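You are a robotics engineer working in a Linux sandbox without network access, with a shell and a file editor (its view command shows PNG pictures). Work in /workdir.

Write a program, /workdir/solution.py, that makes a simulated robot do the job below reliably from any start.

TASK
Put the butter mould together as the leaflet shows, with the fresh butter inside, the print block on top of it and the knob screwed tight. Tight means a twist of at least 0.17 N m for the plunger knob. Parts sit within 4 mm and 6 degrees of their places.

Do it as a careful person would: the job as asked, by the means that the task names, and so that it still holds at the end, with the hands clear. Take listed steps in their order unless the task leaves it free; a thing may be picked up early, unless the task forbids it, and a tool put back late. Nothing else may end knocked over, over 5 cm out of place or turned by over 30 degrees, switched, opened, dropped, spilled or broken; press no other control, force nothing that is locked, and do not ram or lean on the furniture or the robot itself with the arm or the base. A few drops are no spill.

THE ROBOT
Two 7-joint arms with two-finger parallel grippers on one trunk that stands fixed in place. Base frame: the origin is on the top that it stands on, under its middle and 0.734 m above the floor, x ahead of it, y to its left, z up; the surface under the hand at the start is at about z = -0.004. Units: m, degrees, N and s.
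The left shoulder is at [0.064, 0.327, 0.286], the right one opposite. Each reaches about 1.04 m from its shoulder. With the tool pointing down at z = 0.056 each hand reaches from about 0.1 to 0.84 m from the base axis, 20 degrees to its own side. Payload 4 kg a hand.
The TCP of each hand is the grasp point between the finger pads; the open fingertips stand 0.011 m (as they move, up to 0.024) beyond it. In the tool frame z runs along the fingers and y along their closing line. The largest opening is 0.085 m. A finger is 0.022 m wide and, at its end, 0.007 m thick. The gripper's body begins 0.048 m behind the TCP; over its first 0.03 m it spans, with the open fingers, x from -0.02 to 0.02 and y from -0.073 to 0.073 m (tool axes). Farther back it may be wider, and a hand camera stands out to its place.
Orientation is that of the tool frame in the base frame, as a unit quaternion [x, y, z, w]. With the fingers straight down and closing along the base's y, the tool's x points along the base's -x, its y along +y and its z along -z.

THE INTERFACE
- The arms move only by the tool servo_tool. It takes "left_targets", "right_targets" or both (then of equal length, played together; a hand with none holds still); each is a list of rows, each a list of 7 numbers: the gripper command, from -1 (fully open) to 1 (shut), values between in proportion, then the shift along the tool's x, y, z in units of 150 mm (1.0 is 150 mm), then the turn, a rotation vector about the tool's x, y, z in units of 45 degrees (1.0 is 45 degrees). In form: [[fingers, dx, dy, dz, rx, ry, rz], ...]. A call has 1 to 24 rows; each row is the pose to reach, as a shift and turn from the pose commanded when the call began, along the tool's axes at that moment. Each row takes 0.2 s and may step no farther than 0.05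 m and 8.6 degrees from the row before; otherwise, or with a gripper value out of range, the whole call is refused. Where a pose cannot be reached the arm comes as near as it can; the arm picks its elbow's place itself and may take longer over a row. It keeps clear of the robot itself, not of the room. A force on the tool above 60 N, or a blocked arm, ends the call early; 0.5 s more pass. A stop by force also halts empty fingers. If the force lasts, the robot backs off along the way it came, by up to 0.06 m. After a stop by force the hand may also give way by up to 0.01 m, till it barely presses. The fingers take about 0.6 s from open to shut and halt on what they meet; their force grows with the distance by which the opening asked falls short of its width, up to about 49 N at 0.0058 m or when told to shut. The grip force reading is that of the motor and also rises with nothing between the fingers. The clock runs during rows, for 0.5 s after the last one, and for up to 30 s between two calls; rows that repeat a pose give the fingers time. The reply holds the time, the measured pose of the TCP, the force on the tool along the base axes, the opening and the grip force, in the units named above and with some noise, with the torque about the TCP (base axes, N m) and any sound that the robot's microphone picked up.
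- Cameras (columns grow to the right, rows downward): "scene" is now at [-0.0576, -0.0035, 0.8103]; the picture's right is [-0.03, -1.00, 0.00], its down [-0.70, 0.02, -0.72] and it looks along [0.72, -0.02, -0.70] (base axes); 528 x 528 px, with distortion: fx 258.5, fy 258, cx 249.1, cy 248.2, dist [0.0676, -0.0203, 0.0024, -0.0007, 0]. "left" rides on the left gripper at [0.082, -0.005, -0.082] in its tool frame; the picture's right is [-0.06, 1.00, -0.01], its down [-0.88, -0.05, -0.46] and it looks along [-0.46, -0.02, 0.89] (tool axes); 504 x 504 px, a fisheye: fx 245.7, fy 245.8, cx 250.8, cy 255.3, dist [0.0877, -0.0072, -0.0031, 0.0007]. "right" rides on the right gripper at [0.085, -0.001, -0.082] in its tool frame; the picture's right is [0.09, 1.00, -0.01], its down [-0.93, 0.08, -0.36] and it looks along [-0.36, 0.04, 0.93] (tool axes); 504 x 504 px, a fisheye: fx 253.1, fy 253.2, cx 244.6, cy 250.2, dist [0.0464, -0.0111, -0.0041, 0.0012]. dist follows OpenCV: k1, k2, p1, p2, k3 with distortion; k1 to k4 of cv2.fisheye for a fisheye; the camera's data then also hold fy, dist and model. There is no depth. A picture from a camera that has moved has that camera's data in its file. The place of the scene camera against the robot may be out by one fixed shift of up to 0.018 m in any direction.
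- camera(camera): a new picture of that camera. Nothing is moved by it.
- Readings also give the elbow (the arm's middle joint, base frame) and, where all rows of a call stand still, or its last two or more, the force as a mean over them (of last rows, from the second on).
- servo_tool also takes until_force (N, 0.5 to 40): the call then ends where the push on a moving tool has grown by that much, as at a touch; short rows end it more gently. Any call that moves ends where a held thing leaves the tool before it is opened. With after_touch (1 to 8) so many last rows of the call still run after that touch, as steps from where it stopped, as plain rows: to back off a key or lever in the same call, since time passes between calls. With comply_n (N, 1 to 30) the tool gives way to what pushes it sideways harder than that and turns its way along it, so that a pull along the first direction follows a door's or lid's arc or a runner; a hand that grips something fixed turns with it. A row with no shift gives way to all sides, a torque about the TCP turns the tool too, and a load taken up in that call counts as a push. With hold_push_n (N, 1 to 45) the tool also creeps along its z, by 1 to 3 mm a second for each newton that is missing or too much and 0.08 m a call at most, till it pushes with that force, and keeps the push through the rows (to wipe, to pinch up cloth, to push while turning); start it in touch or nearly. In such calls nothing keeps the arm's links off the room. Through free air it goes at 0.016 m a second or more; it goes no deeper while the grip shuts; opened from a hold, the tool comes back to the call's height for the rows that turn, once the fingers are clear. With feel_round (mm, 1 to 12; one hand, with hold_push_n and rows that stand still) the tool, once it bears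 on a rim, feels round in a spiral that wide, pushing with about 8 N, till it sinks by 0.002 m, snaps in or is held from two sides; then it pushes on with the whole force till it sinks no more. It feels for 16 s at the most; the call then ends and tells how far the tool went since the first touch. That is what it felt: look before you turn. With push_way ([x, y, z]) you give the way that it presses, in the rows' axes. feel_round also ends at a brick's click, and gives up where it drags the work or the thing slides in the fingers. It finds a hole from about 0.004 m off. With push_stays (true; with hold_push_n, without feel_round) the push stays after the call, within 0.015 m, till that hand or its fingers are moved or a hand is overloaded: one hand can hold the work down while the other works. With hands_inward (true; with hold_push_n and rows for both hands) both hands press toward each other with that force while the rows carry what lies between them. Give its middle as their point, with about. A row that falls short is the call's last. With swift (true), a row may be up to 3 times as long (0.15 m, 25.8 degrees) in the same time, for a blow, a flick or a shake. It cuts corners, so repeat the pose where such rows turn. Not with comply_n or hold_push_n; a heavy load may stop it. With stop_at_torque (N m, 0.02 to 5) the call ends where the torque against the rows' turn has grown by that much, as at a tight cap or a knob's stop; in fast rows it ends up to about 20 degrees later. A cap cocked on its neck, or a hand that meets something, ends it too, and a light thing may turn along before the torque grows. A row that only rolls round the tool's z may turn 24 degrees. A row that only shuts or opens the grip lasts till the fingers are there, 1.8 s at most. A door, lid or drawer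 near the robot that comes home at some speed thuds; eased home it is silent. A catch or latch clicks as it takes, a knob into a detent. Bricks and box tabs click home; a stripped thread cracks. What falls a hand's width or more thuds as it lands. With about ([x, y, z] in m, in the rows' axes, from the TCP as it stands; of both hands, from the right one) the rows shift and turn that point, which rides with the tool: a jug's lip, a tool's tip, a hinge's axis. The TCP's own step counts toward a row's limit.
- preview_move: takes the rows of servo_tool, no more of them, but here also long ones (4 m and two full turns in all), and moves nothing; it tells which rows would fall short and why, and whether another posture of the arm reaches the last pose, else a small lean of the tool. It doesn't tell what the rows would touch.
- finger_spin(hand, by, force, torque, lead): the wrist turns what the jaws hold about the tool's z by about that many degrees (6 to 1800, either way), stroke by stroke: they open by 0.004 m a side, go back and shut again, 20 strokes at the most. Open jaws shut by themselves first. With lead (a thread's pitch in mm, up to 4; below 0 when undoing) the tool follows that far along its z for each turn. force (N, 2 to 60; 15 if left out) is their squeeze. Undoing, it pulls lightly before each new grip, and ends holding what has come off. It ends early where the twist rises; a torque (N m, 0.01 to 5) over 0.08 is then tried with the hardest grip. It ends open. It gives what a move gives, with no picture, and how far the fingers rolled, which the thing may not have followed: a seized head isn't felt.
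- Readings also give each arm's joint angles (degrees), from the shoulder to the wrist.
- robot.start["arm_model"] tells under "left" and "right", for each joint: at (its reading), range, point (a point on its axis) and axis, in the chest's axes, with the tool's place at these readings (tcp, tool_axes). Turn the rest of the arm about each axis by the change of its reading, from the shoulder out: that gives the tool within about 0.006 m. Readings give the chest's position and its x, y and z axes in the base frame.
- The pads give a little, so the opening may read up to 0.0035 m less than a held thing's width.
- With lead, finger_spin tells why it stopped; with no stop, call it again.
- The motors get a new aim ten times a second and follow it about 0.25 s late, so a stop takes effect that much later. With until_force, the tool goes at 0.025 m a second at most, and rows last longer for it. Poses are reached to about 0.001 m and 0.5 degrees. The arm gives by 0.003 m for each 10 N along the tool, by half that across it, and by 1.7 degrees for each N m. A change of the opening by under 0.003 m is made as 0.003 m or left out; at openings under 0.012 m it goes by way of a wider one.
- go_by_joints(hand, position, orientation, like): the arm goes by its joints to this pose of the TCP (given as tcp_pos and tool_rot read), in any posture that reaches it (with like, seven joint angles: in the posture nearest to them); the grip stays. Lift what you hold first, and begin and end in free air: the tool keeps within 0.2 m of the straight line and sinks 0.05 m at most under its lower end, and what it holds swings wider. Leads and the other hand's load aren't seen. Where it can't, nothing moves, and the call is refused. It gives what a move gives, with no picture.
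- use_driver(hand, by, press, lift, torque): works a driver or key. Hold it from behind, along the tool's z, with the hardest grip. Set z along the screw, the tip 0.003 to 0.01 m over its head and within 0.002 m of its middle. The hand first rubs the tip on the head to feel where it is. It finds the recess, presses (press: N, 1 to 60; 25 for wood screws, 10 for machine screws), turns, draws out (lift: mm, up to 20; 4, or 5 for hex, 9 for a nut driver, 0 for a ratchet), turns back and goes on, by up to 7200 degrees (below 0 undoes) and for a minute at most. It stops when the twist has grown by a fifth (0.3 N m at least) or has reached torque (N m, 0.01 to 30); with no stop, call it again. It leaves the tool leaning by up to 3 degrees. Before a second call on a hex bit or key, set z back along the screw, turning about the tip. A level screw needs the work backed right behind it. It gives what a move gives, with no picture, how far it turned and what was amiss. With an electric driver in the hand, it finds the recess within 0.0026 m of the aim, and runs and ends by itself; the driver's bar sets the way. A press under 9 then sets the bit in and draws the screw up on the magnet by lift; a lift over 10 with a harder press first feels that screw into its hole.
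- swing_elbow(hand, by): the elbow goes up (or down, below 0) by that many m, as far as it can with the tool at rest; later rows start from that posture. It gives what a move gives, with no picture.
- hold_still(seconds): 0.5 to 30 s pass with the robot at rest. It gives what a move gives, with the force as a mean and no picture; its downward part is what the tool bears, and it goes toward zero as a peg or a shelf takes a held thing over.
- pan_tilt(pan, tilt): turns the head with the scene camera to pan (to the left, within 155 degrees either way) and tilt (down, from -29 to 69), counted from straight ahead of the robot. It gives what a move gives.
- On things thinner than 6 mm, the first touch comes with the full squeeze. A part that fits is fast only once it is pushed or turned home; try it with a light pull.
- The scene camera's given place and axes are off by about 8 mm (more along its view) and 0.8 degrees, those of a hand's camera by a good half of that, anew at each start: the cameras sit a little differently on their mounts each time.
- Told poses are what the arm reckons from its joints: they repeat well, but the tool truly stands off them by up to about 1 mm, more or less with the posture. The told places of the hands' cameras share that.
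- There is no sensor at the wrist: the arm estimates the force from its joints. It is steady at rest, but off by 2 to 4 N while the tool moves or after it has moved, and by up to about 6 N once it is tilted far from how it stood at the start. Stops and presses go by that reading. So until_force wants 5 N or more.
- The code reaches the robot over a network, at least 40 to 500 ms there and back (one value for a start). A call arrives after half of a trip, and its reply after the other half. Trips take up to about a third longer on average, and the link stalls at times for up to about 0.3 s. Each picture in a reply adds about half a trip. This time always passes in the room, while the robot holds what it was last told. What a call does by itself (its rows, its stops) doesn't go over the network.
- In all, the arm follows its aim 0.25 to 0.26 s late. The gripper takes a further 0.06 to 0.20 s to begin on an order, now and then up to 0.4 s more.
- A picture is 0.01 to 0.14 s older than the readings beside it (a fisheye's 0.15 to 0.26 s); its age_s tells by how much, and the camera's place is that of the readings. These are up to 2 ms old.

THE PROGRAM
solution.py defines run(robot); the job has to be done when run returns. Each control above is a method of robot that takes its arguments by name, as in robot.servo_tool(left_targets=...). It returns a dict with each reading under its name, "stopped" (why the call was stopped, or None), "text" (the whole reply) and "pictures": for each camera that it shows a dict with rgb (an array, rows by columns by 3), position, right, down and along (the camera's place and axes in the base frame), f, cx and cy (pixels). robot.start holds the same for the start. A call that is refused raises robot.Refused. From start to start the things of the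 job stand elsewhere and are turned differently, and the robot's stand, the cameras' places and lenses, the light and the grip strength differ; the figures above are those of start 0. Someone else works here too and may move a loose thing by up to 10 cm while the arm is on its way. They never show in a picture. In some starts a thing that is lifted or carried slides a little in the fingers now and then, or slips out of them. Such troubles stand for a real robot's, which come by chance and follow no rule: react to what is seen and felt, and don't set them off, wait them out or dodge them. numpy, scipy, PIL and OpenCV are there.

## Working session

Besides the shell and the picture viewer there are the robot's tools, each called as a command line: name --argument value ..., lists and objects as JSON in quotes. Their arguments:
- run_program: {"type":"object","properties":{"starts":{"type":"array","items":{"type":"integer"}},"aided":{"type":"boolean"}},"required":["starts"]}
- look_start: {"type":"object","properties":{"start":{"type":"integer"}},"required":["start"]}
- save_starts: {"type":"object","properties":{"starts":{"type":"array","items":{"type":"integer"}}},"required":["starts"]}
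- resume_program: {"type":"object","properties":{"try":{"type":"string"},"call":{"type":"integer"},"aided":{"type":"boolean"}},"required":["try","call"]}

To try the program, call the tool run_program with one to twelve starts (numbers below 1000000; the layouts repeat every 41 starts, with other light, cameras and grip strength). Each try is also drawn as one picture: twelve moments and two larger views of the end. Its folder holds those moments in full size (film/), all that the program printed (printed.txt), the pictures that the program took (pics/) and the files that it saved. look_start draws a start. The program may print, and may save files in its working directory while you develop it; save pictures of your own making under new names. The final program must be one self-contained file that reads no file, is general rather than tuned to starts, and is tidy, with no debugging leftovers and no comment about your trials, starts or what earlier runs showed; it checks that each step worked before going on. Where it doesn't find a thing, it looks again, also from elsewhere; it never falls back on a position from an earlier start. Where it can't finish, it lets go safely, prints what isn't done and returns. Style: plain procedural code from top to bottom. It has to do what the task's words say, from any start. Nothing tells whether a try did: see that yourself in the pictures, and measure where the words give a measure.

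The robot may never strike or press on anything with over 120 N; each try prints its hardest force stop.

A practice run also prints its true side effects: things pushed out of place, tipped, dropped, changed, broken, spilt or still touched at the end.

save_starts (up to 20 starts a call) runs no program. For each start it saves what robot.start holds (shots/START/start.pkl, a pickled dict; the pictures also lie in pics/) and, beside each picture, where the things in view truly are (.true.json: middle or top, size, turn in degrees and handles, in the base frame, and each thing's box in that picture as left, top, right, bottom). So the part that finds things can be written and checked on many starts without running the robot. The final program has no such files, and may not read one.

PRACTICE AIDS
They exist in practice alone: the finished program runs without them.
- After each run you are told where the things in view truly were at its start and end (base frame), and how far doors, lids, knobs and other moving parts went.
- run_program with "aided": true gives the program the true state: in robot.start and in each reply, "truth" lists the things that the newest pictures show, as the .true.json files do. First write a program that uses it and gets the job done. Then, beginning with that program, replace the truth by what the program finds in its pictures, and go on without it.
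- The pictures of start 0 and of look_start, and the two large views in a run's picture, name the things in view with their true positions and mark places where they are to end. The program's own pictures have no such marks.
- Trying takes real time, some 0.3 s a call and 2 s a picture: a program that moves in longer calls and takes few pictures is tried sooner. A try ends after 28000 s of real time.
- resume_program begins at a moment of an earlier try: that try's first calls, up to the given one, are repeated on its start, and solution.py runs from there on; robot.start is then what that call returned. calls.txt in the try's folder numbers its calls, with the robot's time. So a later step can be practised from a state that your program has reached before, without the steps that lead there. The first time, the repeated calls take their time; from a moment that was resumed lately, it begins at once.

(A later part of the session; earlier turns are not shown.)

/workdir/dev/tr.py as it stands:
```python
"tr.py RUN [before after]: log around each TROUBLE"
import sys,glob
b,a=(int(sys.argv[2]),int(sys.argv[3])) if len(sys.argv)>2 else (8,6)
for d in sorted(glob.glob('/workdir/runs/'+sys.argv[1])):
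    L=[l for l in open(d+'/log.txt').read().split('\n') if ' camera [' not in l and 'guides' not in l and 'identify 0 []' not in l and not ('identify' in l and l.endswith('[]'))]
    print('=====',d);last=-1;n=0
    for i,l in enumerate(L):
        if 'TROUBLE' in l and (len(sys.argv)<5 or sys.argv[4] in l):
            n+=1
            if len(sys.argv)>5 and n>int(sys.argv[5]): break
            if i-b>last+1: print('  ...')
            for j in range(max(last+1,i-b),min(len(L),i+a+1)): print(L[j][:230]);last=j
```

```bash
cd /workdir && cat src/d_motion.py
```

```text
# ---------------------------------------------------------------- the arms

SHOULDER = {"left": np.array([0.06, 0.329, 0.2858]), "right": np.array([0.06, -0.329, 0.2858])}
JOINT_SIGNS = {"left": (-1, 1, 1, 1, 1, 1, 1), "right": (1, 1, -1, 1, -1, 1, -1)}
JOINT_LIMITS = (165, 120, 165, 141, 165, 113, 166)
UPPER_ARM, FOREARM, WRIST = 0.4208, 0.3143, 0.3095
WIDE_OPEN = 0.085
CARRY_HEIGHT, HIGH = 0.19, 0.38
PARKED = {"left": shift(0.42, 0.48, HIGH) @ turn(Z, 203) @ turn(Y, 180),
          "right": shift(0.42, -0.44, HIGH) @ turn(Z, 163) @ turn(Y, 180)}
EDGE_POINTS = np.array([way for way in product(np.linspace(0, 1, 9), repeat=3) if sum(0 < s < 1 for s in way) < 2])


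def joint_angles(hand, pose, roll):
    """The elbow-up joint angles for a pose, with the upper arm rolled by so many degrees. None if out of range."""
    wrist = moved(pose, -WRIST * Z) - SHOULDER[hand]
    cosine = (wrist @ wrist - UPPER_ARM ** 2 - FOREARM ** 2) / (2 * UPPER_ARM * FOREARM)
    if abs(cosine) > 0.93:
        return None
    bend, roll, radius = np.arccos(cosine), np.radians(roll), norm(wrist[:2])
    ahead, aside = FOREARM * np.sin(bend) * np.array([np.cos(roll), np.sin(roll)])
    if abs(aside) > 0.9 * radius:
        return None
    yaw = np.arctan2(wrist[1], wrist[0]) - np.arcsin(aside / radius)
    pitch = np.arctan2(np.sqrt(radius ** 2 - aside ** 2), wrist[2]) - np.arctan2(ahead, UPPER_ARM + FOREARM * cosine)
    forearm = Rotation.from_euler("ZYZ", [yaw, pitch, roll]) * Rotation.from_euler("y", bend)
    rest = forearm.as_matrix().T @ pose[:3, :3] * (-1, -1, 1)
    angles = np.degrees([yaw, pitch, roll, bend, np.arctan2(rest[1, 2], rest[0, 2]),
                         np.arccos(np.clip(rest[2, 2], -1, 1)), np.arctan2(rest[2, 1], -rest[2, 0])])
    return angles * JOINT_SIGNS[hand] if (np.abs(angles) < JOINT_LIMITS).all() else None


def posture(hand, *poses):
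    """Joint angles for the first pose from which the arm reaches the others too. None if there are none."""
    for roll in (0, 18, -18, 36, -36):
        found = [joint_angles(hand, pose, roll) for pose in poses]
        if all(angles is not None for angles in found) and np.ptp(found, axis=0).max() < 90:
            return found[0]
    return None


def within_reach(hand, pose):
    """The pose itself, or else the nearest one that the arm can take clear of the leaflet."""
    outward = (moved(pose, -WRIST * Z) - SHOULDER[hand]) * (1, 1, 0)
    to_ease = outward * (0.45 / norm(outward) - 1)
    for share, yaw in product(np.linspace(0, 1, 21), (0, 15, -15)):
        near = shift(*share * to_ease) @ about(pose[:3, 3], turn(Z, yaw)) @ pose
        while near[2, 3] < HIGH - 0.01 and not clear_of_leaflet(near, 0.03):
            near = shift(z=0.01) @ near
        if posture(hand, near) is not None:
            return near
    raise RuntimeError(f"the {hand} hand can't get near {np.round(pose[:3, 3], 2)}")


def at_height(pose, z):
    return shift(z=z - pose[2, 3]) @ pose


def above(hand, pose, z=CARRY_HEIGHT):
    """The pose at the carrying height, drawn toward the shoulder if the arm would be stretched too far."""
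    raised = at_height(pose, z)
    wrist = moved(raised, -WRIST * Z) - SHOULDER[hand]
    farthest = np.sqrt(0.715 ** 2 - wrist[2] ** 2)
    return shift(*wrist[:2] * min(0, farthest / norm(wrist[:2]) - 1)) @ raised


def backed(pose, distance):
    """The tool's pose drawn upward along the faces of its pads."""
    way = Z - pose[2, 1] * pose[:3, 1]
    return shift(*distance * way / norm(way)) @ pose


def gap_between(pose, boxes, other_pose, other_boxes):
    """The least gap between two sets of boxes, judged by points along their edges."""
    def gap(pose, boxes, solids):
        points = boxes[:, None, :, 0] + EDGE_POINTS * np.ptp(boxes, axis=2)[:, None]
        return gap_to_boxes(moved(pose, points.reshape(-1, 3)), solids).min()

    relative = inv(other_pose) @ pose
    return min(gap(relative, boxes, other_boxes), gap(inv(relative), other_boxes, boxes))


def is_clear(pose, boxes, obstacles, margin):
    nearest_first = sorted(obstacles, key=lambda part: norm((part.pose - pose)[:, 3]))
    return all(gap_between(pose, boxes, part.pose, solid(part.kind)) > margin for part in nearest_first)


def clear_of_leaflet(pose, margin):
    return job.leaflet.pose is None or is_clear(pose, hand_boxes(WIDE_OPEN), [job.leaflet], margin)


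def tool(hand):
    pose = shift(*job.reply[f"{hand}_tcp_pos"])
    pose[:3, :3] = Rotation.from_quat(job.reply[f"{hand}_tool_rot"]).as_matrix()
    return pose


def opening(hand):
    return job.reply[f"{hand}_gripper_width"]


def call(control, aims=None, **arguments):
    """Works a control of the robot; a held part goes with its hand. True unless the call was stopped."""
    held = job.held
    in_hand = inv(tool(held.hand)) @ held.part.pose if held else None
    job.reply = getattr(job.robot, control)(**arguments)
    job.aimed.update(aims or {})
    for hand in HANDS:
        if job.reply["stopped"] or control == "finger_spin" or norm((tool(hand) - job.aimed[hand])[:, 3]) > 0.006:
            job.aimed[hand] = tool(hand)
    if held:
        held.part.pose = tool(held.hand) @ in_hand
        if opening(held.hand) < held.width - 0.006 or job.reply[f"{held.hand}_finger_force"] < 0.8:
            job.held, job.doubted = None, [held.part]
            raise RuntimeError(f"the {held.part.kind} slipped out of the fingers")
    return not job.reply["stopped"]


def only_slid():
    """Whether the last call was stopped for a part that the fingers do still hold."""
    return "left the tool" in str(job.reply["stopped"])


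def servo_row(width, way):
    fingers = np.clip(1 - 2 * width / WIDE_OPEN, -1, 1)
    return np.r_[fingers, way[:3, 3] / 0.15, np.degrees(rotation_vector(way)) / 45].tolist()


def follow(hand, poses, **options):
    """Moves a hand through poses, one a row. True unless something stopped it."""
    rows = [servo_row(job.asked[hand], inv(job.aimed[hand]) @ pose) for pose in poses]
    return call("servo_tool", {hand: poses[-1]}, **{f"{hand}_targets": rows}, **options)


def move(hand, goal, step=0.03, **options):
    """Moves a hand straight to a pose, at a speed of one step a row."""
    start = job.aimed[hand]
    way = np.r_[(inv(start) @ goal)[:3, 3], rotation_vector(inv(start) @ goal)]
    count = int(np.clip(np.ceil(max(norm(way[:3]) / step, np.degrees(norm(way[3:])) / 5)), 1, 24))
    free = follow(hand, [start @ twist(way * row / count) for row in range(1, count + 1)], **options)
    return move(hand, goal, step, **options) if only_slid() else free


def set_fingers(hand, width, rows=1):
    """Brings the jaws to an opening, evenly over so many rows."""
    widths, job.asked[hand] = np.linspace(job.asked[hand], width, rows + 1)[1:], width
    call("servo_tool", **{f"{hand}_targets": [servo_row(width, np.eye(4)) for width in widths]})


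def rise(hand, z=CARRY_HEIGHT):
    if tool(hand)[2, 3] < z - 0.002:
        move(hand, above(hand, job.aimed[hand], z), 0.02)


def swing(hand, pose, *later):
    """Goes to a pose by the joints, in a posture that suits the later poses too."""
    angles = posture(hand, pose, *later)
    if angles is None:
        raise RuntimeError(f"the {hand} hand can't reach {np.round(pose[:3, 3], 2)}")
    while not call("go_by_joints", {hand: pose}, hand=hand, position=pose[:3, 3].tolist(), like=angles.tolist(),
                   orientation=Rotation.from_matrix(pose[:3, :3]).as_quat().tolist()):
        if not only_slid():
            raise RuntimeError(f"the {hand} arm {job.reply['stopped']}")


def travel(hand, goal, *later):
    """Goes to a pose in free air: straight, or high up if the leaflet is near the way, or else round by the side."""
    line = np.linspace(tool(hand)[:3, 3], goal[:3, 3], 20)
    free = job.leaflet.pose is not None and gap_to_boxes(moved(inv(job.leaflet.pose), line), solid("leaflet")).min() > 0.1
    for route in ("straight", "high", "round")[0 if free else 1:]:
        stops = {"straight": [], "high": [tool(hand), goal], "round": [tool(hand), PARKED[hand], goal]}[route]
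        try:
            for stop in stops:
                if route == "round" or stop[2, 3] < HIGH - 0.03:
                    swing(hand, within_reach(hand, at_height(stop, HIGH)))
            swing(hand, goal, *later)
            return
        except job.robot.Refused:
            continue
    raise RuntimeError(f"the {hand} arm finds no way to {np.round(goal[:3, 3], 2)}")


def park(hand):
    if norm(tool(hand)[:3, 3] - PARKED[hand][:3, 3]) > 0.01:
        rise(hand)
        travel(hand, PARKED[hand])


def look(*cameras):
    """New views from these cameras, taken with the robot at rest."""
    call("hold_still", seconds=0.5)
    hands = [(tool(hand), opening(hand)) for hand in HANDS]
    return [make_view(camera, job.robot.camera(camera=camera)["pictures"][camera], hands) for camera in cameras]


def viewpoint(centre, x, y, z, yaw, tilt=0):
    """The tool's pose with its camera at x, y, z from centre, facing toward yaw and tipped up by tilt."""
    return centre @ shift(x, y, z) @ turn(Z, yaw) @ turn(Y, 180 - tilt) @ shift(-0.08, 0, 0.08)


def skeleton(hand, pose):
    """Points along the middle of the arm and the hand."""
    angles = np.radians(posture(hand, within_reach(hand, pose)) * JOINT_SIGNS[hand])
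    elbow = SHOULDER[hand] + Rotation.from_euler("ZY", angles[:2]).apply(UPPER_ARM * Z)
    joints = SHOULDER[hand], elbow, moved(pose, -WRIST * Z), pose[:3, 3]
    return np.linspace(joints[:-1], joints[1:], 8).reshape(-1, 3)


def watch(hand, point, route):
    """Brings the idle hand's camera to bear on a point, clear of the poses on the other hand's route."""
    ends = [skeleton(OTHER[hand], pose) for pose in (tool(OTHER[hand]), *route)]
    swept = np.vstack([np.linspace(a, b, 10).reshape(-1, 3) for a, b in zip(ends, ends[1:])])
    for distance, bearing in product((0.34, 0.39, 0.44), (60, 45, 75, 90, 30, 105)):
        centre = shift(*point[:2]) @ turn(Z, bearing * np.sign(SHOULDER[hand][1]))
        pose = viewpoint(centre, distance, 0, 0.28, 180, 32)
        if (posture(hand, pose) is not None and clear_of_leaflet(pose, 0.05)
                and norm(swept[:, None] - skeleton(hand, pose), axis=2).min() > 0.21):
            if norm((tool(hand) - pose)[:, 3]) > 0.02:
                rise(hand)
                travel(hand, pose)
            return
    park(hand)


def look_from(hand, poses):
    """Views from the hand's camera at these poses, visited in the order that turns the wrist least."""
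    park(OTHER[hand])
    rise(hand)
    poses = sorted((within_reach(hand, pose) for pose in poses), key=lambda pose: posture(hand, pose)[6])
    first, last = (abs(posture(hand, poses[end])[6] - job.reply[f"{hand}_joint angles"][6]) for end in (0, -1))
    views = []
    for pose in poses if first < last else poses[::-1]:
        travel(hand, pose)
        views += look(hand)
    return views
```

```bash
cd /workdir && cat src/f_job.py
```

```text
# ---------------------------------------------------------------- the mould

# The leaflet's steps: the kind of part, and its x, y, z (mm) and yaw on the base.
SEATS = [("side", 0, -33, 18, 0), ("side", 0, 33, 18, 180), ("end", -55, 0, 30, 90), ("end", 55, 0, 30, 90),
         ("yoke", -75, 0, 61, 90), ("yoke", 75, 0, 61, 90), ("butter", 0, 0, 30, 0),
         ("print block", 0, 0, 70, 0), ("knob", 0, 0, 98, 0)]
# In mm: how far above its seat a part begins to go in, and how far above it the fingers may let go.
WAY_IN = {"side": 12, "end": 54, "yoke": 23, "butter": 54, "print block": 14, "knob": 12}
LET_GO = {"side": 4, "end": 10, "yoke": 6, "butter": 35, "print block": 6, "knob": 10.5}
THREAD_LENGTH, THREAD_PITCH = 8.5, 1.25
TIGHT = 0.35
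MOST_SETBACKS = 10


def seated(*kinds):
    return [part for part in job.loose if part.seat and (not kinds or part.kind in kinds)]


def open_seats():
    return [seat for seat in SEATS if seat not in [part.seat for part in job.loose]]


def seat_pose(seat):
    """Where a part belongs; the ends and yokes follow the sides, which have some play, and the knob its stud."""
    kind, x, y, z, yaw = seat
    if kind == "knob" and seated("print block"):
        return seated("print block")[0].pose @ shift(z=size("print block")[2])
    frame, skew = job.base.pose, 0
    if kind in ("end", "yoke") and len(seated("side")) == 2:
        far, near = (moved(inv(frame) @ side.pose, size("side")[2] * Z)
                     for side in sorted(seated("side"), key=lambda side: side.seat))
        frame, skew = frame @ shift(*(far + near)[:2] / 2), heading(near - far) - 90
    return frame @ shift(*scaled(kind, (x, y, z))) @ turn(Z, yaw + skew)


def nearest_turn(part, seat):
    """Of the poses in which a part fits its seat, the one turned least from its own."""
    place = seat_pose(seat)
    yaw = heading((inv(place) @ part.pose)[:, 0])
    return place @ turn(Z, {"side": 0, "knob": yaw}.get(part.kind, 180 * round(yaw / 180)))


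def sits(part, seat):
    """Whether a part is in its seat; the knob may still stand up on the thread."""
    place = new_part(part.kind, nearest_turn(part, seat))
    off = middle(part) - middle(place)
    dbg("sits", seat, mm(off), delta(place.pose, part.pose))  #DBG
    height, angle = (0.012, 8) if part.kind == "knob" else (0.002, 4.5)
    return norm(off[:2]) < 0.0033 and -0.006 < off[2] < height and angle_between(place.pose, part.pose) < angle


def track_mould(views):
    """Measures the base anew, also if it was moved, and with it a held part and those that guide it in."""
    before, belief = job.base.pose, spread((3, 3, 0.05), (0.01, 0.01, 2))
    if not track(views, job.base, belief, 0.6):
        steps = np.arange(-0.12, 0.121, 0.005)
        grid = [before @ shift(x, y) for x, y in product(steps, steps)]
        guesses = [best_pose(views, job.base, [pose @ turn(Z, yaw) for pose in grid]) for yaw in range(-45, 46, 3)]
        if not track(views, job.base, belief, 0.4, guesses):
            raise RuntimeError("the mould is not where it was")
    for part in seated():
        part.pose = job.base.pose @ inv(before) @ part.pose
    guides = seated("side", "print block")
    parts, beliefs = [job.base, *guides], [belief] + [spread((0.5, 0.5, 0.01), (0.05, 0.05, 0.3))] * len(guides)
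    if job.held:
        parts, beliefs = parts + [job.held.part], beliefs + [spread(1, (0.1, 1, 0.3), tool(job.held.hand))]
    was = parts[-1].pose  #DBG
    fit(views, parts, beliefs, (2, 2, 2))
    dbg("guides", [delta(nearest_turn(p, p.seat), p.pose) for p in guides], "last", delta(was, parts[-1].pose))  #DBG


# ---------------------------------------------------------------- choosing a grip

# In mm: how far the fingertips go over a part.
GRIP_DEPTH = {"side": 24, "end": 22, "yoke": 10.5, "butter": 15, "print block": 12.5, "knob": 23}


def grip_frames(kind):
    """Turns of a part's frame that put y along a line to close the jaws on, and z toward the hand."""
    lines = [turn(Z, yaw) for yaw in range(0, 180, 15)] if kind == "knob" else [np.eye(4), turn(Z, 90), turn(X, 90)]
    return [line @ turn(Y, face) @ turn(Z, flip) for line in lines for face in (0, 90, 180, 270) for flip in (0, 180)]


def grips(kind):
    """The ways to hold a part, each with the tool's pose in the part's frame.

    For more reach the hand may come at a yoke askew; the jaws then tip it into line.
    """
    for core, frame in product(cores(kind), grip_frames(kind)):
        length, width, height = norm(frame[:3, :3].T * np.ptp(core, axis=1), axis=1)
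        if width > 0.07:
            continue
        can_place = frame[2, 2] > 0.9 and abs(width - size(kind)[1]) < 0.001
        offsets = (0,) if kind == "knob" else (0, 0.1, -0.1, 0.2, -0.2, 0.3, -0.3)
        leans = [(tilt, 0) for tilt in range(-48, 49, 12)] + [(0, 8), (0, -8), (0, 15), (0, -15)] * (kind == "yoke")
        for offset, share, (tilt, askew) in product(offsets, (1, 0.7), leans):
            depth = share * min(scaled(kind, GRIP_DEPTH[kind]), height - 0.002)
            corner = 0.008 * np.cos(np.radians(tilt)) + 0.011 * abs(np.sin(np.radians(tilt)))
            pads = shift(*core.mean(1)) @ frame @ shift(offset * length, 0, height / 2 - depth + corner)
            pose, approach = (pads @ turn(Y, 180 + tilt) @ turn(X, roll) @ shift(z=0.008 - finger_reach(width))
                              for roll in (0, askew))
            cost = abs(offset) * (25 if kind == "butter" else 10) + 6 * (1 - share) + abs(tilt) / 20 + abs(askew) / 6
            yield SimpleNamespace(pose=pose, approach=approach, width=width, can_place=can_place, cost=cost)


def reach_cost(hand, pose):
    """How awkward it is for a hand to come down to a pose from the carrying height; infinite if it can't."""
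    angles = posture(hand, pose, backed(pose, 0.04), above(hand, pose)) if lean(-pose[:3, 2]) < 55 else None
    if angles is None:
        return np.inf
    across = max(0, -pose[1, 3] * np.sign(SHOULDER[hand][1]))
    return lean(-pose[:3, 2]) / 20 + abs(angles[2]) / 30 + (angles[6] / 200) ** 2 + 4 * across


def ways_to_take(parts, choice, toward):
    """The ways to pick up one of the parts with one of the grips, easiest first."""
    ways = []
    for grip, part, hand in product(choice, parts, HANDS):
        pose = part.pose @ grip.approach
        cost = grip.cost + reach_cost(hand, pose) + 2 * norm(middle(part) - toward)
        cost += sum(0.7 * (hand == used) + 3 * (norm((pose - tried)[:, 3]) < 0.007) for used, tried in job.failed_grips)
        if cost < np.inf:
            ways += [SimpleNamespace(cost=cost + extra, part=part, hand=hand, grip=grip, gape=grip.width + play)
                     for extra, play in ((0, min(0.024, WIDE_OPEN - grip.width)), (0.8, 0.008))]
    for way in sorted(ways, key=lambda way: way.cost):
        part, shut = way.part, hand_boxes(way.grip.width + 0.002)
        pose = part.pose @ way.grip.approach
        if (is_clear(part.pose @ way.grip.pose, shut, [part], 0) and is_clear(pose, shut, others(part), 0.001)
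                and all(is_clear(backed(pose, up), hand_boxes(way.gape), others(part), 0.0015) for up in (0, 0.03))):
            yield way


def pose_at_seat(hand, part, grip_pose, width, seat):
    """The easiest pose of the tool with a part, held that way, in its seat. None if the hand doesn't fit there."""
    yaws = range(0, 360, {"side": 360, "knob": 30}.get(part.kind, 180))
    homes = sorted((seat_pose(seat) @ turn(Z, yaw) @ grip_pose for yaw in yaws), key=lambda home: reach_cost(hand, home))
    for home in homes:
        highest = shift(z=scaled(part.kind, LET_GO[part.kind])) @ home
        if reach_cost(hand, home) < np.inf and can_open(highest, width, part):
            return home
    return None


def can_open(pose, width, part):
    return all(is_clear(pose, hand_boxes(width + play), others(part), 0.0005) for play in (0, 0.008))


# ---------------------------------------------------------------- taking and placing

def close_on(hand, part, grip):
    """Eases the jaws shut to a little under a part's width: some 20 N on wood, 3 N on the soft butter."""
    least = 2.1 if part.kind == "butter" else 10
    for squeeze in (0.0022, 0.0025, 0.0028, 0.0032) if part.kind == "butter" else (0.0026, 0.004):
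        set_fingers(hand, grip.width - squeeze + 0.006)
        set_fingers(hand, grip.width - squeeze, 20 if part.kind == "butter" else 1)
        force = job.reply[f"{hand}_finger_force"]
        dbg("grip", part.kind, mm(grip.width), mm(opening(hand)), force)  #DBG
        if force > least:
            break
    if not (force > least and -0.0055 < opening(hand) - grip.width < 0.003):
        raise RuntimeError(f"the fingers missed the {part.kind}")
    off = inv(part.pose @ grip.approach) @ tool(hand)
    part.pose = tool(hand) @ inv(grip.pose @ twist([off[0, 3], 0, off[2, 3], 0, rotation_vector(off)[1], 0]))
    job.held = SimpleNamespace(hand=hand, part=part, width=grip.width)


def let_go(hand):
    """Opens the jaws a little, draws the hand clear of what they held, and opens them wide."""
    if job.held and job.held.hand == hand:
        job.held = None
    set_fingers(hand, min(opening(hand) + 0.009, WIDE_OPEN))
    if job.held:
        move(hand, job.aimed[hand] @ shift(z=-0.07), 0.01)
    elif tool(hand)[2, 3] < CARRY_HEIGHT - 0.01:
        move(hand, backed(job.aimed[hand], 0.04), 0.01)
    set_fingers(hand, WIDE_OPEN)


def track_held(views):
    """Measures how the held part lies between the pads, where it may have slid and turned."""
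    hand, part = job.held.hand, job.held.part
    pads = tool(hand) @ shift(z=finger_reach(job.held.width) - 0.008)
    for step, least in ((1, 0.6), (2, 0.4)):
        slides = step * np.arange(-0.012, 0.0121, 0.002)
        turns = [turn(Y, pitch) @ inv(pads) @ part.pose for pitch in step * np.arange(-20, 21, 2.5)]
        guesses = [pads @ shift(x, 0, z) @ turned for x, z, turned in product(slides, slides, turns)]
        if track(views, part, spread((2, 1, 2), (0.1, 3, 0.2), pads), least, guesses):
            return
    raise RuntimeError(f"the {part.kind} is not in the fingers as it was")


def pick(way):
    hand, part, grip = way.hand, way.part, way.grip
    dbg("pick", part.kind, hand, "cost %.2f" % way.cost, mm(middle(part)), delta(np.eye(4), grip.approach), way.gape)  #DBG
    job.doubted = [part]
    job.failed_grips.append((hand, part.pose @ grip.approach))
    travel(hand, above(hand, part.pose @ grip.approach), part.pose @ grip.approach)
    for height in (0.04, 0.03):
        if not track(look(hand), part, RESTING, max(0.5 - 0.04 * job.setbacks, 0.35)):
            raise RuntimeError(f"the {part.kind} is not where it was")
        job.asked[hand] = WIDE_OPEN if height > 0.03 else way.gape
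        move(hand, backed(part.pose @ grip.approach, height))
    if not move(hand, part.pose @ grip.approach, 0.004, until_force=8):
        raise RuntimeError(f"the fingers met something on their way to the {part.kind}")
    close_on(hand, part, grip)
    job.failed_grips.clear()
    move(hand, shift(z=0.02) @ job.aimed[hand], 0.007)
    rise(hand)


def aim(seat):
    """Looks at the held part and the mould with both hands; gives the tool's pose with that part in its seat."""
    views = look(*HANDS)
    track_held(views)
    track_mould(views)
    return nearest_turn(job.held.part, seat) @ inv(job.held.part.pose) @ tool(job.held.hand)


def rub(hand, centre, radius):
    """Moves the hand once round a small level circle, so that a part which bears on a rim slips off it."""
    follow(hand, [shift(*radius * turn(Z, yaw)[:3, 0]) @ centre for yaw in range(0, 400, 20)] + [centre])


def lower_in(seat, nudge):
    """Lowers the held part into its seat as far as the fingers fit. False if it sticks before that."""
    hand, part, width = job.held.hand, job.held.part, job.held.width
    home = shift(*job.base.pose[:3, :2] @ nudge / 1000) @ aim(seat)
    way_in, highest = scaled(part.kind, (WAY_IN[part.kind], LET_GO[part.kind]))
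    stop = scaled("knob", THREAD_LENGTH - 1.5) if part.kind == "knob" else -0.0005
    while not can_open(shift(z=stop) @ home, width, part):
        stop += 0.0005
        if stop > highest + 0.003:
            raise RuntimeError(f"the {part.kind} has slid so that the fingers are in the way")
    move(hand, shift(z=way_in + 0.003) @ home, 0.004)
    for radius in (0,) if part.kind == "butter" else (0, 0.0015, 0.0025):
        if radius:
            rub(hand, at_height(home, tool(hand)[2, 3] - 0.002), radius)
        move(hand, shift(z=stop) @ home, 0.002, until_force=8)
        short = part.pose[2, 3] - seat_pose(seat)[2, 3]
        dbg("lowered", part.kind, "stop", mm(stop), "short", mm(short), delta(nearest_turn(part, seat), part.pose))  #DBG
        if short < np.clip(highest + 0.0005, stop + 0.0012, stop + 0.003):
            return True
    move(hand, shift(z=way_in + 0.008) @ home, 0.008)
    return False


def catch_thread():
    """Rubs the knob round on the stud under a light push, so that it sinks onto the thread."""
    hand, knob = job.held.hand, job.held.part
    on_thread = seat_pose(SEATS[-1])[2, 3] + scaled("knob", THREAD_LENGTH)
    centre = at_height(job.aimed[hand], on_thread - 0.0015 + (tool(hand) - knob.pose)[2, 3])
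    for radius in (0.0015, 0.003):
        rub(hand, centre, radius)
        dbg("rubbed", mm(knob.pose[2, 3] - on_thread))  #DBG
        if knob.pose[2, 3] < on_thread + 0.0003:
            break


def place(seat):
    hand, part = job.held.hand, job.held.part
    home = pose_at_seat(hand, part, inv(part.pose) @ tool(hand), job.held.width, seat)
    if home is None:
        raise RuntimeError(f"the {part.kind} can't be put in as it is held")
    travel(hand, above(hand, home, max(CARRY_HEIGHT, tool(hand)[2, 3])), home)
    watch(OTHER[hand], seat_pose(seat)[:3, 3], [home])
    move(hand, shift(z=scaled(part.kind, WAY_IN[part.kind] + 8)) @ aim(seat), 0.02)
    if part.kind != "butter":
        set_fingers(hand, 0)
    nudges = (0, 0), (0, 0), (0.8, 0.8), (-0.8, -0.8), (0.8, -0.8), (-0.8, 0.8)
    if not any(lower_in(seat, nudge) for nudge in nudges):
        raise RuntimeError(f"the {part.kind} doesn't go in")
    if part.kind == "knob":
        catch_thread()
    let_go(hand)
    part.pose = shift(z=scaled("knob", THREAD_LENGTH) * (part.kind == "knob")) @ nearest_turn(part, seat)
    views = look(*HANDS)
    track_mould(views)
    if not (track(views, part, spread(1, 1), 0.5) and sits(part, seat)):
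        seek(part)
        if not sits(part, seat):
            raise RuntimeError(f"the {part.kind} doesn't sit in its place")
    part.seat, job.doubted, job.setbacks = seat, [], 0
    rise(hand)


def free_spots(hand, part, grip_pose):
    """Poses of the tool that set a held part down on the board, on the face away from the hand; easiest first."""
    rest = inv(min(grip_frames(part.kind), key=lambda frame: frame[:, 2] @ grip_pose[:, 2]))
    half = np.abs(rest[:3, :3]) @ size(part.kind) / 2
    on_spot = shift(z=half[2]) @ rest @ shift(z=-size(part.kind)[2] / 2) @ grip_pose
    spots = []
    for x, y, yaw in product(np.arange(-0.33, 0.34, 0.03), np.arange(-0.12, 0.13, 0.02), range(0, 360, 90)):
        spot = job.board.pose @ shift(x, y) @ turn(Z, yaw)
        cost = reach_cost(hand, spot @ on_spot) + 5 * abs(norm(spot[:2, 3] - SHOULDER[hand][:2]) - 0.5)
        if cost < np.inf and (np.abs((x, y)) + np.abs(moved(turn(Z, yaw), half))[:2] < size("board")[:2] / 2).all():
            spots.append((cost, spot))
    for margin, (_, spot) in product((0.035, 0.02, 0.008), sorted(spots, key=lambda entry: entry[0])):
        room = np.array([[(-side, side) for side in half[:2] + margin] + [(0.002, 2 * half[2])]])
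        if is_clear(spot, room, others(part), 0):
            yield spot @ on_spot


def set_down():
    hand, part = job.held.hand, job.held.part
    spots = list(islice(free_spots(hand, part, inv(part.pose) @ tool(hand)), 40))
    if not spots:
        raise RuntimeError(f"there is no room to put the {part.kind} down")
    spot = next((spot for spot in spots if can_open(spot, job.held.width, part)), spots[0])
    job.doubted = [part]
    park(OTHER[hand])
    rise(hand)
    travel(hand, above(hand, spot), spot)
    move(hand, shift(z=0.03) @ spot, 0.02)
    move(hand, spot, 0.002, until_force=7)
    let_go(hand)
    rise(hand)


# ---------------------------------------------------------------- turning a fallen part over

def meeting_pose(grip_poses):
    """Where to hold a part in the air so that both hands reach their grips on it. None if there is no such pose."""
    left, right = (-grip_poses[hand][:3, 2] for hand in ("left", "right"))
    across, up = (left - right) / norm(left - right), (left + right) / norm(left + right)
    level = np.eye(4)
    level[:3, :3] = np.cross(across, up), across, up
    level = level @ shift(*-sum(grip_poses.values())[:3, 3] / 2)
    for pitch, yaw, x in product((0, -30, 30), (0, 25, -25), (0.56, 0.48)):
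        pose = shift(x, 0, 0.25) @ turn(Z, yaw) @ turn(Y, pitch) @ level
        if all(posture(hand, pose @ grip, pose @ grip @ shift(z=-0.08)) is not None
               and is_clear(pose @ grip, hand_boxes(WIDE_OPEN), [job.leaflet, *seated()], 0.04)
               for hand, grip in grip_poses.items()):
            return pose
    return None


def plan_handover(giver, part, held_at, width, seat):
    """The other hand's grip to take a part over and seat it, and the part's pose meanwhile. None if there is none."""
    taker, alone = OTHER[giver], [new_part(part.kind, np.eye(4))]
    choice = [grip for grip in grips(part.kind) if grip.can_place and angle_between(grip.pose, grip.approach) < 1
              and -0.75 < grip.pose[:, 2] @ held_at[:, 2] < 0.2]
    for grip in sorted(choice, key=lambda grip: grip.cost):
        if all(gap_between(held_at @ shift(z=-away), hand_boxes(width + play), grip.pose @ shift(z=-short),
                           hand_boxes(grip.width + gape)) > 0.004
               for play, away, gape, short in ((0, 0, 0.014, 0), (0.009, 0, 0, 0), (0, 0, 0.014, 0.025),
                                               (0.009, 0.025, 0, 0))):
            pose = meeting_pose({giver: held_at, taker: grip.pose})
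            if (pose is not None and is_clear(grip.pose, hand_boxes(grip.width + 0.002), alone, 0)
                    and pose_at_seat(taker, part, grip.pose, grip.width, seat) is not None):
                return grip, pose
    return None


def hand_over(seat):
    """Passes the held part to the other hand, which takes it by its top."""
    giver, taker, part = job.held.hand, OTHER[job.held.hand], job.held.part
    held_at = inv(part.pose) @ tool(giver)
    plan = plan_handover(giver, part, held_at, job.held.width, seat)
    if plan is None:
        raise RuntimeError(f"the {part.kind} can't be passed on as it is held")
    grip, pose = plan
    dbg("handover", part.kind, "cost %.2f" % grip.cost, delta(np.eye(4), grip.pose))  #DBG
    travel(giver, pose @ held_at, pose @ held_at @ shift(z=-0.08))
    travel(taker, pose @ grip.pose @ shift(z=-0.08), pose @ grip.pose)
    track_held(look(*HANDS))
    job.asked[taker] = grip.width + 0.014
    move(taker, part.pose @ grip.pose @ shift(z=-0.035), 0.01)
    track_held(look(*HANDS))
    if not move(taker, part.pose @ grip.pose, 0.004, until_force=8):
        raise RuntimeError(f"the fingers met something on their way to the {part.kind}")
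    close_on(taker, part, grip)
    let_go(giver)
    park(giver)


# ---------------------------------------------------------------- the leaflet's steps

def make_room(part):
    """Moves a part that is hemmed in to a free spot, or else its nearest neighbour."""
    near = [other for other in job.loose if not other.seat and norm(middle(other) - middle(part)) < 0.15]
    for other in sorted(near, key=lambda other: norm(middle(other) - middle(part))):
        for way in ways_to_take([other], grips(other.kind), middle(other)):
            park(OTHER[way.hand])
            pick(way)
            set_down()
            return
    job.doubted = [part]
    raise RuntimeError(f"no hand can take the {part.kind}")


def fill(seat):
    """Puts a part into a seat: directly, or by way of the other hand if it has fallen over."""
    kind, point = seat[0], seat_pose(seat)[:3, 3]
    parts = [part for part in job.loose if part.kind == kind and not part.seat]
    parts = [part for part in parts if lean(part.pose[:3, 2]) > 20] or parts
    for way in ways_to_take(parts, [grip for grip in grips(kind) if grip.can_place], point):
        home = pose_at_seat(way.hand, way.part, way.grip.pose, way.grip.width, seat)
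        if home is not None:
            watch(OTHER[way.hand], point, [way.part.pose @ way.grip.approach, home])
            pick(way)
            place(seat)
            return
    for way in islice(ways_to_take(parts, grips(kind), point), 100):
        if plan_handover(way.hand, way.part, way.grip.pose, way.grip.width, seat):
            park(OTHER[way.hand])
            pick(way)
            hand_over(seat)
            place(seat)
            return
    make_room(parts[0])


def hold_base():
    """Presses an end of the base down with the two spread fingertips of one hand; gives that hand."""
    for tilt, (hand, yaw) in product((40, 33), (("left", 0), ("right", 180), ("left", 180), ("right", 0))):
        tips = job.base.pose @ turn(Z, yaw) @ shift(*scaled("base", (95, 0, 37)))
        pose = tips @ turn(Y, 180 + tilt) @ turn(Z, 180) @ shift(z=-finger_reach(WIDE_OPEN))
        start = shift(z=0.03) @ pose @ shift(z=-0.06)
        if posture(hand, start, pose) is not None and clear_of_leaflet(start, 0.02):
            break
    else:
        raise RuntimeError("no hand can hold the mould's base")
    park(OTHER[hand])
    rise(hand)
    travel(hand, within_reach(hand, at_height(start, CARRY_HEIGHT)))
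    travel(hand, start, pose)
    move(hand, shift(z=0.012) @ pose, 0.015)
    move(hand, pose, 0.004, until_force=8)
    follow(hand, [job.aimed[hand]] * 10, hold_push_n=30, push_way=(-pose[2, :3]).tolist(), push_stays=True)
    return hand


def release_base(hand):
    move(hand, shift(z=0.015) @ tool(hand), 0.005)
    move(hand, job.aimed[hand] @ shift(z=-0.06), 0.015)


def over_knob(hand):
    """The tool's pose for gripping the screwed-down knob, with the wrist wound back for half a turn."""
    centred = job.base.pose @ shift(z=scaled("knob", SEATS[-1][3] + 17) + finger_reach(size("knob")[1]))
    poses = [centred @ turn(Z, yaw) @ turn(Y, 180) for yaw in range(0, 360, 10)]
    return min((pose for pose in poses if reach_cost(hand, pose) < np.inf),
               key=lambda pose: abs(posture(hand, pose)[6] * JOINT_SIGNS[hand][6] + 85))


def tighten():
    """Screws the knob down in half turns, centred on the mould anew for each, until a fresh grip turns it no more."""
    knob, stud = seated("knob")[0], moved(job.base.pose, scaled("knob", SEATS[-1][1:4]))
    width, pitch = size("knob")[1], scaled("knob", THREAD_PITCH)
    job.doubted = [knob]
    hand = OTHER[hold_base()]
    start = over_knob(hand)
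    travel(hand, above(hand, start), start)
    height = knob.pose[2, 3] - stud[2]
    on_base = inv(job.base.pose) @ start
    for stroke in range(22):
        if stroke % 3 == 0:
            track_mould(look(*HANDS))
        job.asked[hand] = width + 0.014
        move(hand, shift(z=max(height, 0)) @ job.base.pose @ on_base, 0.008)
        free = call("finger_spin", hand=hand, by=170, lead=float(1000 * pitch), torque=TIGHT)
        took_twist = "torque asked for" in str(job.reply["stopped"])
        if not free and (not took_twist or job.reply["fingers rolled"] < 30):
            break
        height -= pitch * job.reply["fingers rolled"] / 360
    let_go(hand)
    release_base(OTHER[hand])
    watch(OTHER[hand], stud, [start])
    knob.pose = nearest_turn(knob, SEATS[-1])
    views = look(*HANDS)
    track_mould(views)
    down = track(views, knob, spread(1.5, 0.5), 0.5) and knob.pose[2, 3] - stud[2] < 0.002
    if not (took_twist and down):
        raise RuntimeError("the knob is not tight yet")
    job.tight, job.doubted = True, []
    for part in seated("side", "yoke", "print block"):
        if track(views, part, spread(1, 0.5), 0.6) and not sits(part, part.seat):
            part.seat = None


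# ---------------------------------------------------------------- the job

def stand_clear():
    """Puts down what is still held and lifts both hands clear of the work."""
    for hand in HANDS:
        if not (job.held and job.held.hand == hand):
            if job.asked[hand] < WIDE_OPEN:
                let_go(hand)
            rise(hand)
    if job.held:
        set_down()


def settle_doubts():
    """Looks for the parts whose place is in doubt, and notes whether they sit in a seat."""
    while job.doubted or missing():
        part = (job.doubted or missing()).pop()
        part.seat = None
        seek(part)
        part.seat = next((seat for seat in open_seats() if seat[0] == part.kind and sits(part, seat)), None)


def withdraw():
    """Leaves the work with empty hands; what can't be put in a free spot is lowered where it is."""
    for attempt in range(3):
        try:
            if job.held and attempt:
                move(job.held.hand, at_height(job.aimed[job.held.hand], 0), until_force=8)
                let_go(job.held.hand)
            stand_clear()
            for hand in HANDS:
                park(hand)
            return
        except (RuntimeError, job.robot.Refused) as trouble:
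            print(f"Setback: {trouble}.")


def run(robot):
    job.robot, job.reply, job.asked = robot, robot.start, dict.fromkeys(HANDS, WIDE_OPEN)
    job.aimed = {hand: tool(hand) for hand in HANDS}
    job.held, job.doubted, job.failed_grips = None, [], []
    job.surveyed, job.tight, job.setbacks = False, False, 0
    job.board, job.leaflet, job.base = new_part("board"), new_part("leaflet"), new_part("base")
    job.loose = [new_part(seat[0]) for seat in SEATS]
    job.parts = [job.board, job.leaflet, job.base, *job.loose]

    while not job.tight and job.setbacks < MOST_SETBACKS:
        try:
            if not job.surveyed:
                survey()
            stand_clear()
            settle_doubts()
            if open_seats():
                fill(open_seats()[0])
            else:
                tighten()
        except (RuntimeError, job.robot.Refused) as trouble:
            dbg("TROUBLE", trouble)  #DBG
            print(f"Setback: {trouble}.")
            job.setbacks += 1
    withdraw()

    undone = [f"{seat[0]} not in its place" for seat in open_seats()] + ([] if job.tight else ["knob not tight"])
    print("Not done: " + ", ".join(undone) + "." if undone else "The mould is together and the knob is tight.")
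```

```bash
cd /workdir && python3 dev/tr.py 026_start34 8 8; grep -n "identify\|survey" runs/026_start34/log.txt | cut -c1-900
```

```text
===== /workdir/runs/026_start34
  ...
    track base *0.80 d[-0.0, -0.1, 0.0] r[-0.0, 0.0, -0.0] | 0.80 
    track yoke *0.78 d[0.2, 0.2, -0.2] r[0.5, 0.3, -0.2] | 0.78 
    sits ('yoke', 75, 0, 61, 90) [-0.4, 0.3, -0.2] d[0.4, 0.2, -0.2] r[0.5, 0.3, -0.1]
308 t600.1 servo l  p[475.6, 42.7, 190.6] F[-1.6, 0.9, -1.7] w85.3 g0.0
309 t604.7 go_by l  p[537.2, 191.7, 254.0] F[-0.8, -1.8, -0.7] w85.3 g0.0 q[0, 38, 1, 70, -28, 90, -54]
    pick butter right cost 0.52 [456.1, -225.9, 29.2] d[-0.0, 0.0, 45.4] r[0.0, 180.0, 0.0] 0.07379
310 t607.9 go_by r  p[456.3, -226.0, 190.5] F[0.9, 0.2, 0.2] w85.3 g0.1 q[15, 21, 1, 104, -1, 55, -56]
    track butter *0.47 d[-0.4, -0.1, 0.0] r[-0.0, 0.0, -0.0] | 0.47 
    TROUBLE the butter is not where it was
313 t613.2 go_by l  p[419.9, 479.9, 380.8] F[-1.4, -1.7, -2.6] w85.3 g0.2 q[-21, 10, 2, 81, 0, 88, 0]
314 t618.3 go_by r  p[430.4, -256.9, 219.5] F[0.3, 1.6, -1.2] w85.3 g0.1 q[11, 15, 0, 106, 0, 59, -140]
317 t625.4 go_by r  p[487.4, -251.5, 220.1] F[-0.9, 1.3, -0.6] w85.3 g0.2 q[9, 22, -2, 96, 1, 62, -51]
320 t632.1 go_by r  p[481.3, -195.0, 220.1] F[-0.5, -0.4, -1.7] w85.3 g0.1 q[17, 23, -2, 95, 1, 62, 32]
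323 t639.0 go_by r  p[424.9, -200.7, 219.9] F[-0.7, 0.4, 0.0] w85.3 g0.1 q[17, 16, -2, 105, 1, 59, 120]
    seek butter [456.1, -225.9, 29.2] 0.69[ 0.456 -0.226  0.031] 0.59[ 0.456 -0.226  0.031] 0.59[ 0.456 -0.226  0.031]
326 t650.2 go_by r  p[461.3, -234.6, 144.4] F[0.7, 0.5, -0.5] w85.3 g0.1 q[15, 25, 2, 107, -1, 48, 110]
329 t658.9 go_by r  p[445.6, -226.2, 144.5] F[0.3, 0.3, -1.3] w85.3 g0.1 q[15, 24, 0, 110, 0, 46, -12]
  ...
405 t870.8 servo r  p[462.9, -232.0, 55.0] F[-0.2, 1.3, -0.1] w46.7 g0.0
    grip butter 49.8 46.7 0
406 t871.9 servo r  p[462.9, -232.0, 55.0] F[-0.2, 1.3, -0.1] w52.8 g0.0
407 t876.7 servo r  p[462.9, -232.0, 55.0] F[-0.2, 1.3, -0.1] w46.7 g0.1
    grip butter 49.8 46.7 0.1
408 t877.9 servo r  p[462.9, -232.0, 55.0] F[-0.2, 1.3, -0.1] w52.8 g0.0
409 t882.7 servo r  p[462.9, -232.0, 55.0] F[-0.2, 1.3, -0.1] w46.7 g0.0
    grip butter 49.8 46.7 0
    TROUBLE the fingers missed the butter
410 t883.8 servo r  p[462.9, -232.0, 55.0] F[-0.2, 1.2, -0.1] w56.0 g0.2
411 t885.4 servo r  p[462.9, -232.1, 95.0] F[-0.2, 0.8, -0.9] w56.0 g0.0
412 t886.7 servo r  p[462.9, -232.0, 95.0] F[-0.3, 0.7, -0.9] w84.7 g0.1
413 t888.5 servo r  p[462.8, -232.3, 190.6] F[-0.5, 0.8, -0.8] w84.7 g0.1
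414 t892.2 go_by l  p[420.2, 480.4, 380.1] F[-0.1, -0.8, -2.7] w85.3 g0.0 q[-20, 10, 3, 82, 0, 88, 0]
415 t895.5 go_by r  p[453.4, -265.4, 220.1] F[0.4, 0.8, 0.9] w84.7 g0.0 q[10, 17, 1, 103, 0, 60, -102]
418 t902.3 go_by r  p[496.2, -228.7, 219.8] F[0.4, 0.4, -0.6] w84.7 g0.1 q[12, 24, -1, 93, 0, 63, -16]
421 t909.0 go_by r  p[458.3, -185.8, 220.3] F[0.7, 1.6, 0.0] w84.7 g0.1 q[18, 21, -3, 98, 1, 62, 66]
  ...
483 go_by_joints REFUSED it found no way there; nothing moved
484 t1080.6 go_by r  p[465.3, -229.6, 380.4] F[-0.1, -0.5, -0.7] w84.7 g0.1 q[11, 14, -4, 76, 1, 89, 156]
485 t1083.3 go_by r  p[185.5, -276.9, 379.3] F[0.0, 1.8, -0.1] w84.7 g0.0 q[25, -25, 1, 111, 0, 94, 156]
486 go_by_joints REFUSED it found no way there; nothing moved
487 t1084.7 go_by r  p[185.9, -276.6, 379.5] F[-0.1, 1.7, -0.1] w84.7 g0.1 q[22, -25, 0, 111, 0, 94, 157]
488 t1093.5 go_by r  p[420.4, -440.2, 380.1] F[-1.0, 0.4, -0.4] w84.7 g0.0 q[-14, 9, 4, 84, -1, 88, 1]
489 t1102.2 go_by r  p[186.3, -276.8, 379.6] F[0.3, 0.8, 0.0] w84.7 g0.0 q[26, -25, 2, 111, 1, 94, 155]
490 go_by_joints REFUSED it found no way there; nothing moved
    TROUBLE the right arm finds no way to [ 0.19 -0.28  0.22]
491 t1106.0 go_by r  p[433.4, -25.5, 220.0] F[-0.4, 0.8, -0.1] w84.7 g0.1 q[37, 28, -3, 86, 1, 66, 102]
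494 t1112.9 go_by r  p[489.6, -18.3, 219.8] F[-0.6, -0.1, 0.7] w84.7 g0.1 q[35, 34, -1, 76, 0, 70, 17]
497 t1119.7 go_by r  p[496.9, -74.0, 220.4] F[-1.8, 0.6, 0.0] w84.7 g0.1 q[31, 31, 1, 81, -1, 68, -67]
500 t1126.8 go_by r  p[440.9, -81.2, 219.9] F[0.0, 1.4, -1.1] w84.7 g0.0 q[34, 24, 2, 92, -1, 64, -160]
    seek butter [465.2, -49.6, 9.2] 0.61[ 0.456 -0.228  0.026] 0.61[ 0.456 -0.227  0.026] 0.60[ 0.456 -0.223  0.03 ]
503 t1136.9 go_by r  p[464.2, -222.1, 144.2] F[-0.6, 0.4, -1.9] w84.7 g0.0 q[16, 26, 2, 106, -2, 48, -155]
506 t1145.4 go_by r  p[446.7, -223.9, 144.4] F[-0.9, 0.7, -0.2] w84.7 g0.1 q[15, 24, 0, 109, 0, 47, -37]
509 t1154.0 go_by r  p[457.9, -237.2, 144.5] F[-0.5, 1.0, -0.8] w84.7 g0.0 q[13, 25, 0, 108, 0, 47, 85]
  ...
533 t1225.6 go_by r  p[248.9, -309.2, 219.5] F[0.7, -0.4, 1.0] w84.7 g0.0 q[3, -10, -2, 133, 0, 57, -60]
536 t1232.9 go_by r  p[193.4, -300.1, 219.5] F[-0.5, 0.6, -0.1] w84.7 g0.2 q[9, -19, -2, 138, -1, 60, -156]
    seek butter [225.9, -276.9, 9.2] 0.60[ 0.458 -0.226  0.027]
539 t1243.8 go_by r  p[466.2, -219.4, 144.3] F[0.3, 0.0, -1.1] w84.7 g0.0 q[16, 26, 1, 105, -1, 48, -156]
542 t1252.3 go_by r  p[448.5, -222.4, 144.3] F[-0.7, 0.5, 0.1] w84.7 g0.1 q[15, 24, 0, 109, 0, 47, -37]
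545 t1261.0 go_by r  p[459.3, -236.2, 144.6] F[-1.7, -0.4, 0.1] w84.7 g0.0 q[13, 25, 0, 107, 0, 48, 85]
    examine butter [458.0, -226.1, 27.1] 0.35(175) 0.45(89)
    examined butter 0.3668 [457.5, -225.3, 28.3] 3.149
    TROUBLE the butter is not to be found
548 t1264.1 servo r  p[459.5, -236.1, 190.3] F[-1.2, -0.1, -0.4] w85.3 g0.2
549 t1266.9 go_by r  p[427.7, -36.4, 219.9] F[-0.7, 1.6, 0.4] w84.7 g0.0 q[39, 26, 1, 89, 0, 65, 122]
552 t1273.9 go_by r  p[478.6, -11.3, 219.6] F[-0.1, 0.5, 0.0] w84.7 g0.0 q[37, 33, 0, 77, 0, 70, 34]
555 t1280.7 go_by r  p[502.9, -63.4, 219.9] F[-1.4, 0.9, -0.5] w84.7 g0.1 q[32, 32, 1, 79, 0, 69, -50]
558 t1287.7 go_by r  p[451.7, -87.3, 220.4] F[-0.1, 0.2, -0.7] w84.7 g0.0 q[33, 25, 2, 91, -1, 64, -140]
    seek butter [465.2, -49.6, 9.2] 0.57[ 0.457 -0.228  0.026] 0.57[ 0.457 -0.227  0.026] 0.57[ 0.457 -0.227  0.026]
561 t1297.6 go_by r  p[461.0, -219.3, 144.5] F[-0.4, 0.8, -1.2] w84.7 g0.0 q[17, 26, 3, 107, -2, 48, -131]
564 t1306.2 go_by r  p[446.7, -228.0, 144.4] F[-0.2, 1.2, 0.6] w84.7 g0.0 q[14, 24, -2, 109, 1, 47, -13]
  ...
581 t1352.1 go_by l  p[667.3, 162.2, 220.2] F[-1.2, 1.6, -1.0] w85.3 g0.0 q[14, 49, -4, 47, 3, 84, 141]
    seek butter [704.4, 177.7, 9.2]
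584 t1368.9 go_by l  p[420.1, 479.7, 380.2] F[-0.9, 0.2, -0.4] w85.3 g0.1 q[-22, 10, 1, 82, 0, 88, 0]
585 t1375.5 go_by r  p[194.1, -252.3, 219.6] F[-0.9, 1.8, 0.9] w84.7 g0.0 q[29, -16, -1, 136, 0, 59, 114]
588 t1382.2 go_by r  p[249.2, -244.9, 219.7] F[-0.8, 1.0, -0.3] w84.7 g0.0 q[20, -7, -4, 131, 0, 56, 30]
591 t1388.5 go_by r  p[257.9, -300.5, 219.4] F[-0.5, 2.0, -0.1] w84.7 g0.0 q[7, -8, -1, 132, 0, 57, -44]
594 t1395.5 go_by r  p[202.1, -309.4, 219.5] F[-0.4, -0.6, -0.3] w84.7 g0.0 q[5, -18, -2, 138, -1, 60, -133]
    seek butter [225.9, -276.9, 9.2]
    TROUBLE the butter is not to be found
597 t1407.5 go_by r  p[464.4, -89.0, 219.8] F[-0.8, 1.2, 0.4] w84.7 g0.1 q[31, 26, 0, 89, 0, 65, -122]
600 t1414.5 go_by r  p[505.2, -50.6, 219.8] F[-0.5, -0.1, 1.4] w84.7 g0.0 q[32, 33, -1, 77, 1, 70, -34]
603 t1421.2 go_by r  p[466.2, -9.5, 219.9] F[-0.9, 0.8, 0.6] w84.7 g0.1 q[37, 32, -2, 79, 2, 69, 50]
606 t1428.3 go_by r  p[425.0, -48.5, 220.2] F[0.6, 0.1, 1.4] w84.7 g0.1 q[36, 25, -2, 91, 1, 64, 140]
    seek butter [465.2, -49.6, 9.2] 0.59[ 0.457 -0.226  0.027] 0.57[ 0.457 -0.226  0.027] 0.55[ 0.457 -0.226  0.027]
609 t1438.9 go_by r  p[465.5, -231.9, 144.8] F[-1.0, 1.5, 0.4] w84.7 g0.1 q[13, 26, -1, 106, 0, 48, 133]
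612 t1447.5 go_by r  p[448.4, -230.9, 144.3] F[0.0, 0.6, -0.1] w84.7 g0.1 q[14, 24, 1, 109, 0, 47, 13]
615 t1456.1 go_by r  p[457.6, -216.3, 144.2] F[-0.3, 0.8, 1.0] w84.7 g0.1 q[18, 25, 3, 107, -2, 48, -108]
  ...
639 t1530.7 go_by r  p[238.7, -239.1, 219.8] F[-0.7, -0.6, 0.1] w84.7 g0.1 q[29, -9, 2, 132, 1, 57, 44]
642 t1537.7 go_by r  p[188.2, -264.2, 219.8] F[-1.0, 1.4, 0.4] w84.7 g0.3 q[28, -18, 1, 138, 0, 60, 134]
    seek butter [225.9, -276.9, 9.2] 0.56[ 0.457 -0.226  0.028]
645 t1549.0 go_by r  p[466.1, -232.0, 144.3] F[-0.5, 0.1, 0.5] w84.7 g0.0 q[14, 26, 1, 106, 0, 48, 134]
648 t1557.5 go_by r  p[447.8, -230.8, 144.8] F[-1.3, 1.4, -0.2] w84.7 g0.1 q[14, 24, 0, 109, 0, 47, 13]
651 t1566.1 go_by r  p[457.8, -216.2, 144.5] F[0.0, 0.6, -0.6] w84.7 g0.0 q[18, 25, 3, 107, -2, 48, -108]
    examine butter [457.1, -226.1, 28.0] 0.35(2) 0.41(102)
    examined butter 0.3452 [456.7, -226.8, 26.2] 1.29
    TROUBLE the butter is not to be found
654 t1569.2 servo r  p[457.6, -216.2, 190.0] F[-0.1, 0.6, -0.2] w84.7 g0.1
655 t1575.6 go_by r  p[420.0, -440.6, 380.0] F[-1.6, 0.8, -0.9] w84.7 g0.1 q[-17, 8, 1, 84, 0, 88, 0]

48:    identify 0 [('side', (0.65), [205.0, -159.4, 41.7]), ('side', (0.56), [205.0, -159.5, 41.6]), ('end', (0.8), [324.7, -186.8, 36.4]), ('end', (0.72), [607.2, 81.0, 36.6]), ('end', (0.46), [163.0, -199.6, 38.0]), ('print block', (0.73), [388.4, -290.9, 24.0]), ('print block', (0.4), [456.1, -224.9, 29.5]), ('print block', (0.41), [411.0, -289.4, 23.7]), ('butter', (0.67), [456.0, -225.8, 29.0])]
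49:    identify 0 [('yoke', (0.85), [703.6, 200.5, 24.1]), ('yoke', (0.82), [198.8, -253.2, 23.3]), ('yoke', (0.5), [389.2, 173.3, 3.8]), ('knob', (0.88), [655.7, 79.3, 27.7])]
50:    identify 0.005858 []
51:    identify 0.005858 []
52:    identify 0.01172 []
53:    identify 0.01172 []
54:    survey scale 0.9762 [('base', [422.5, -7.0, 24.3], (43.5), (0.93)), ('side', [205.0, -159.8, 41.9], (43.5), (0.65)), ('end', [324.7, -187.1, 36.1], (133.4), (0.79)), ('end', [607.4, 81.0, 36.1], (133.3), (0.74)), ('yoke', [703.9, 200.4, 24.2], (135.9), (0.85)), ('yoke', [198.9, -253.4, 24.3], (79.2), (0.82)), ('butter', [456.1, -225.9, 29.2], (138.6), (0.67)), ('print block', [388.4, -291.4, 23.4], (-175.8), (0.78)), ('knob', [656.0, 79.1, 27.7], (105.3), (0.87))]
```

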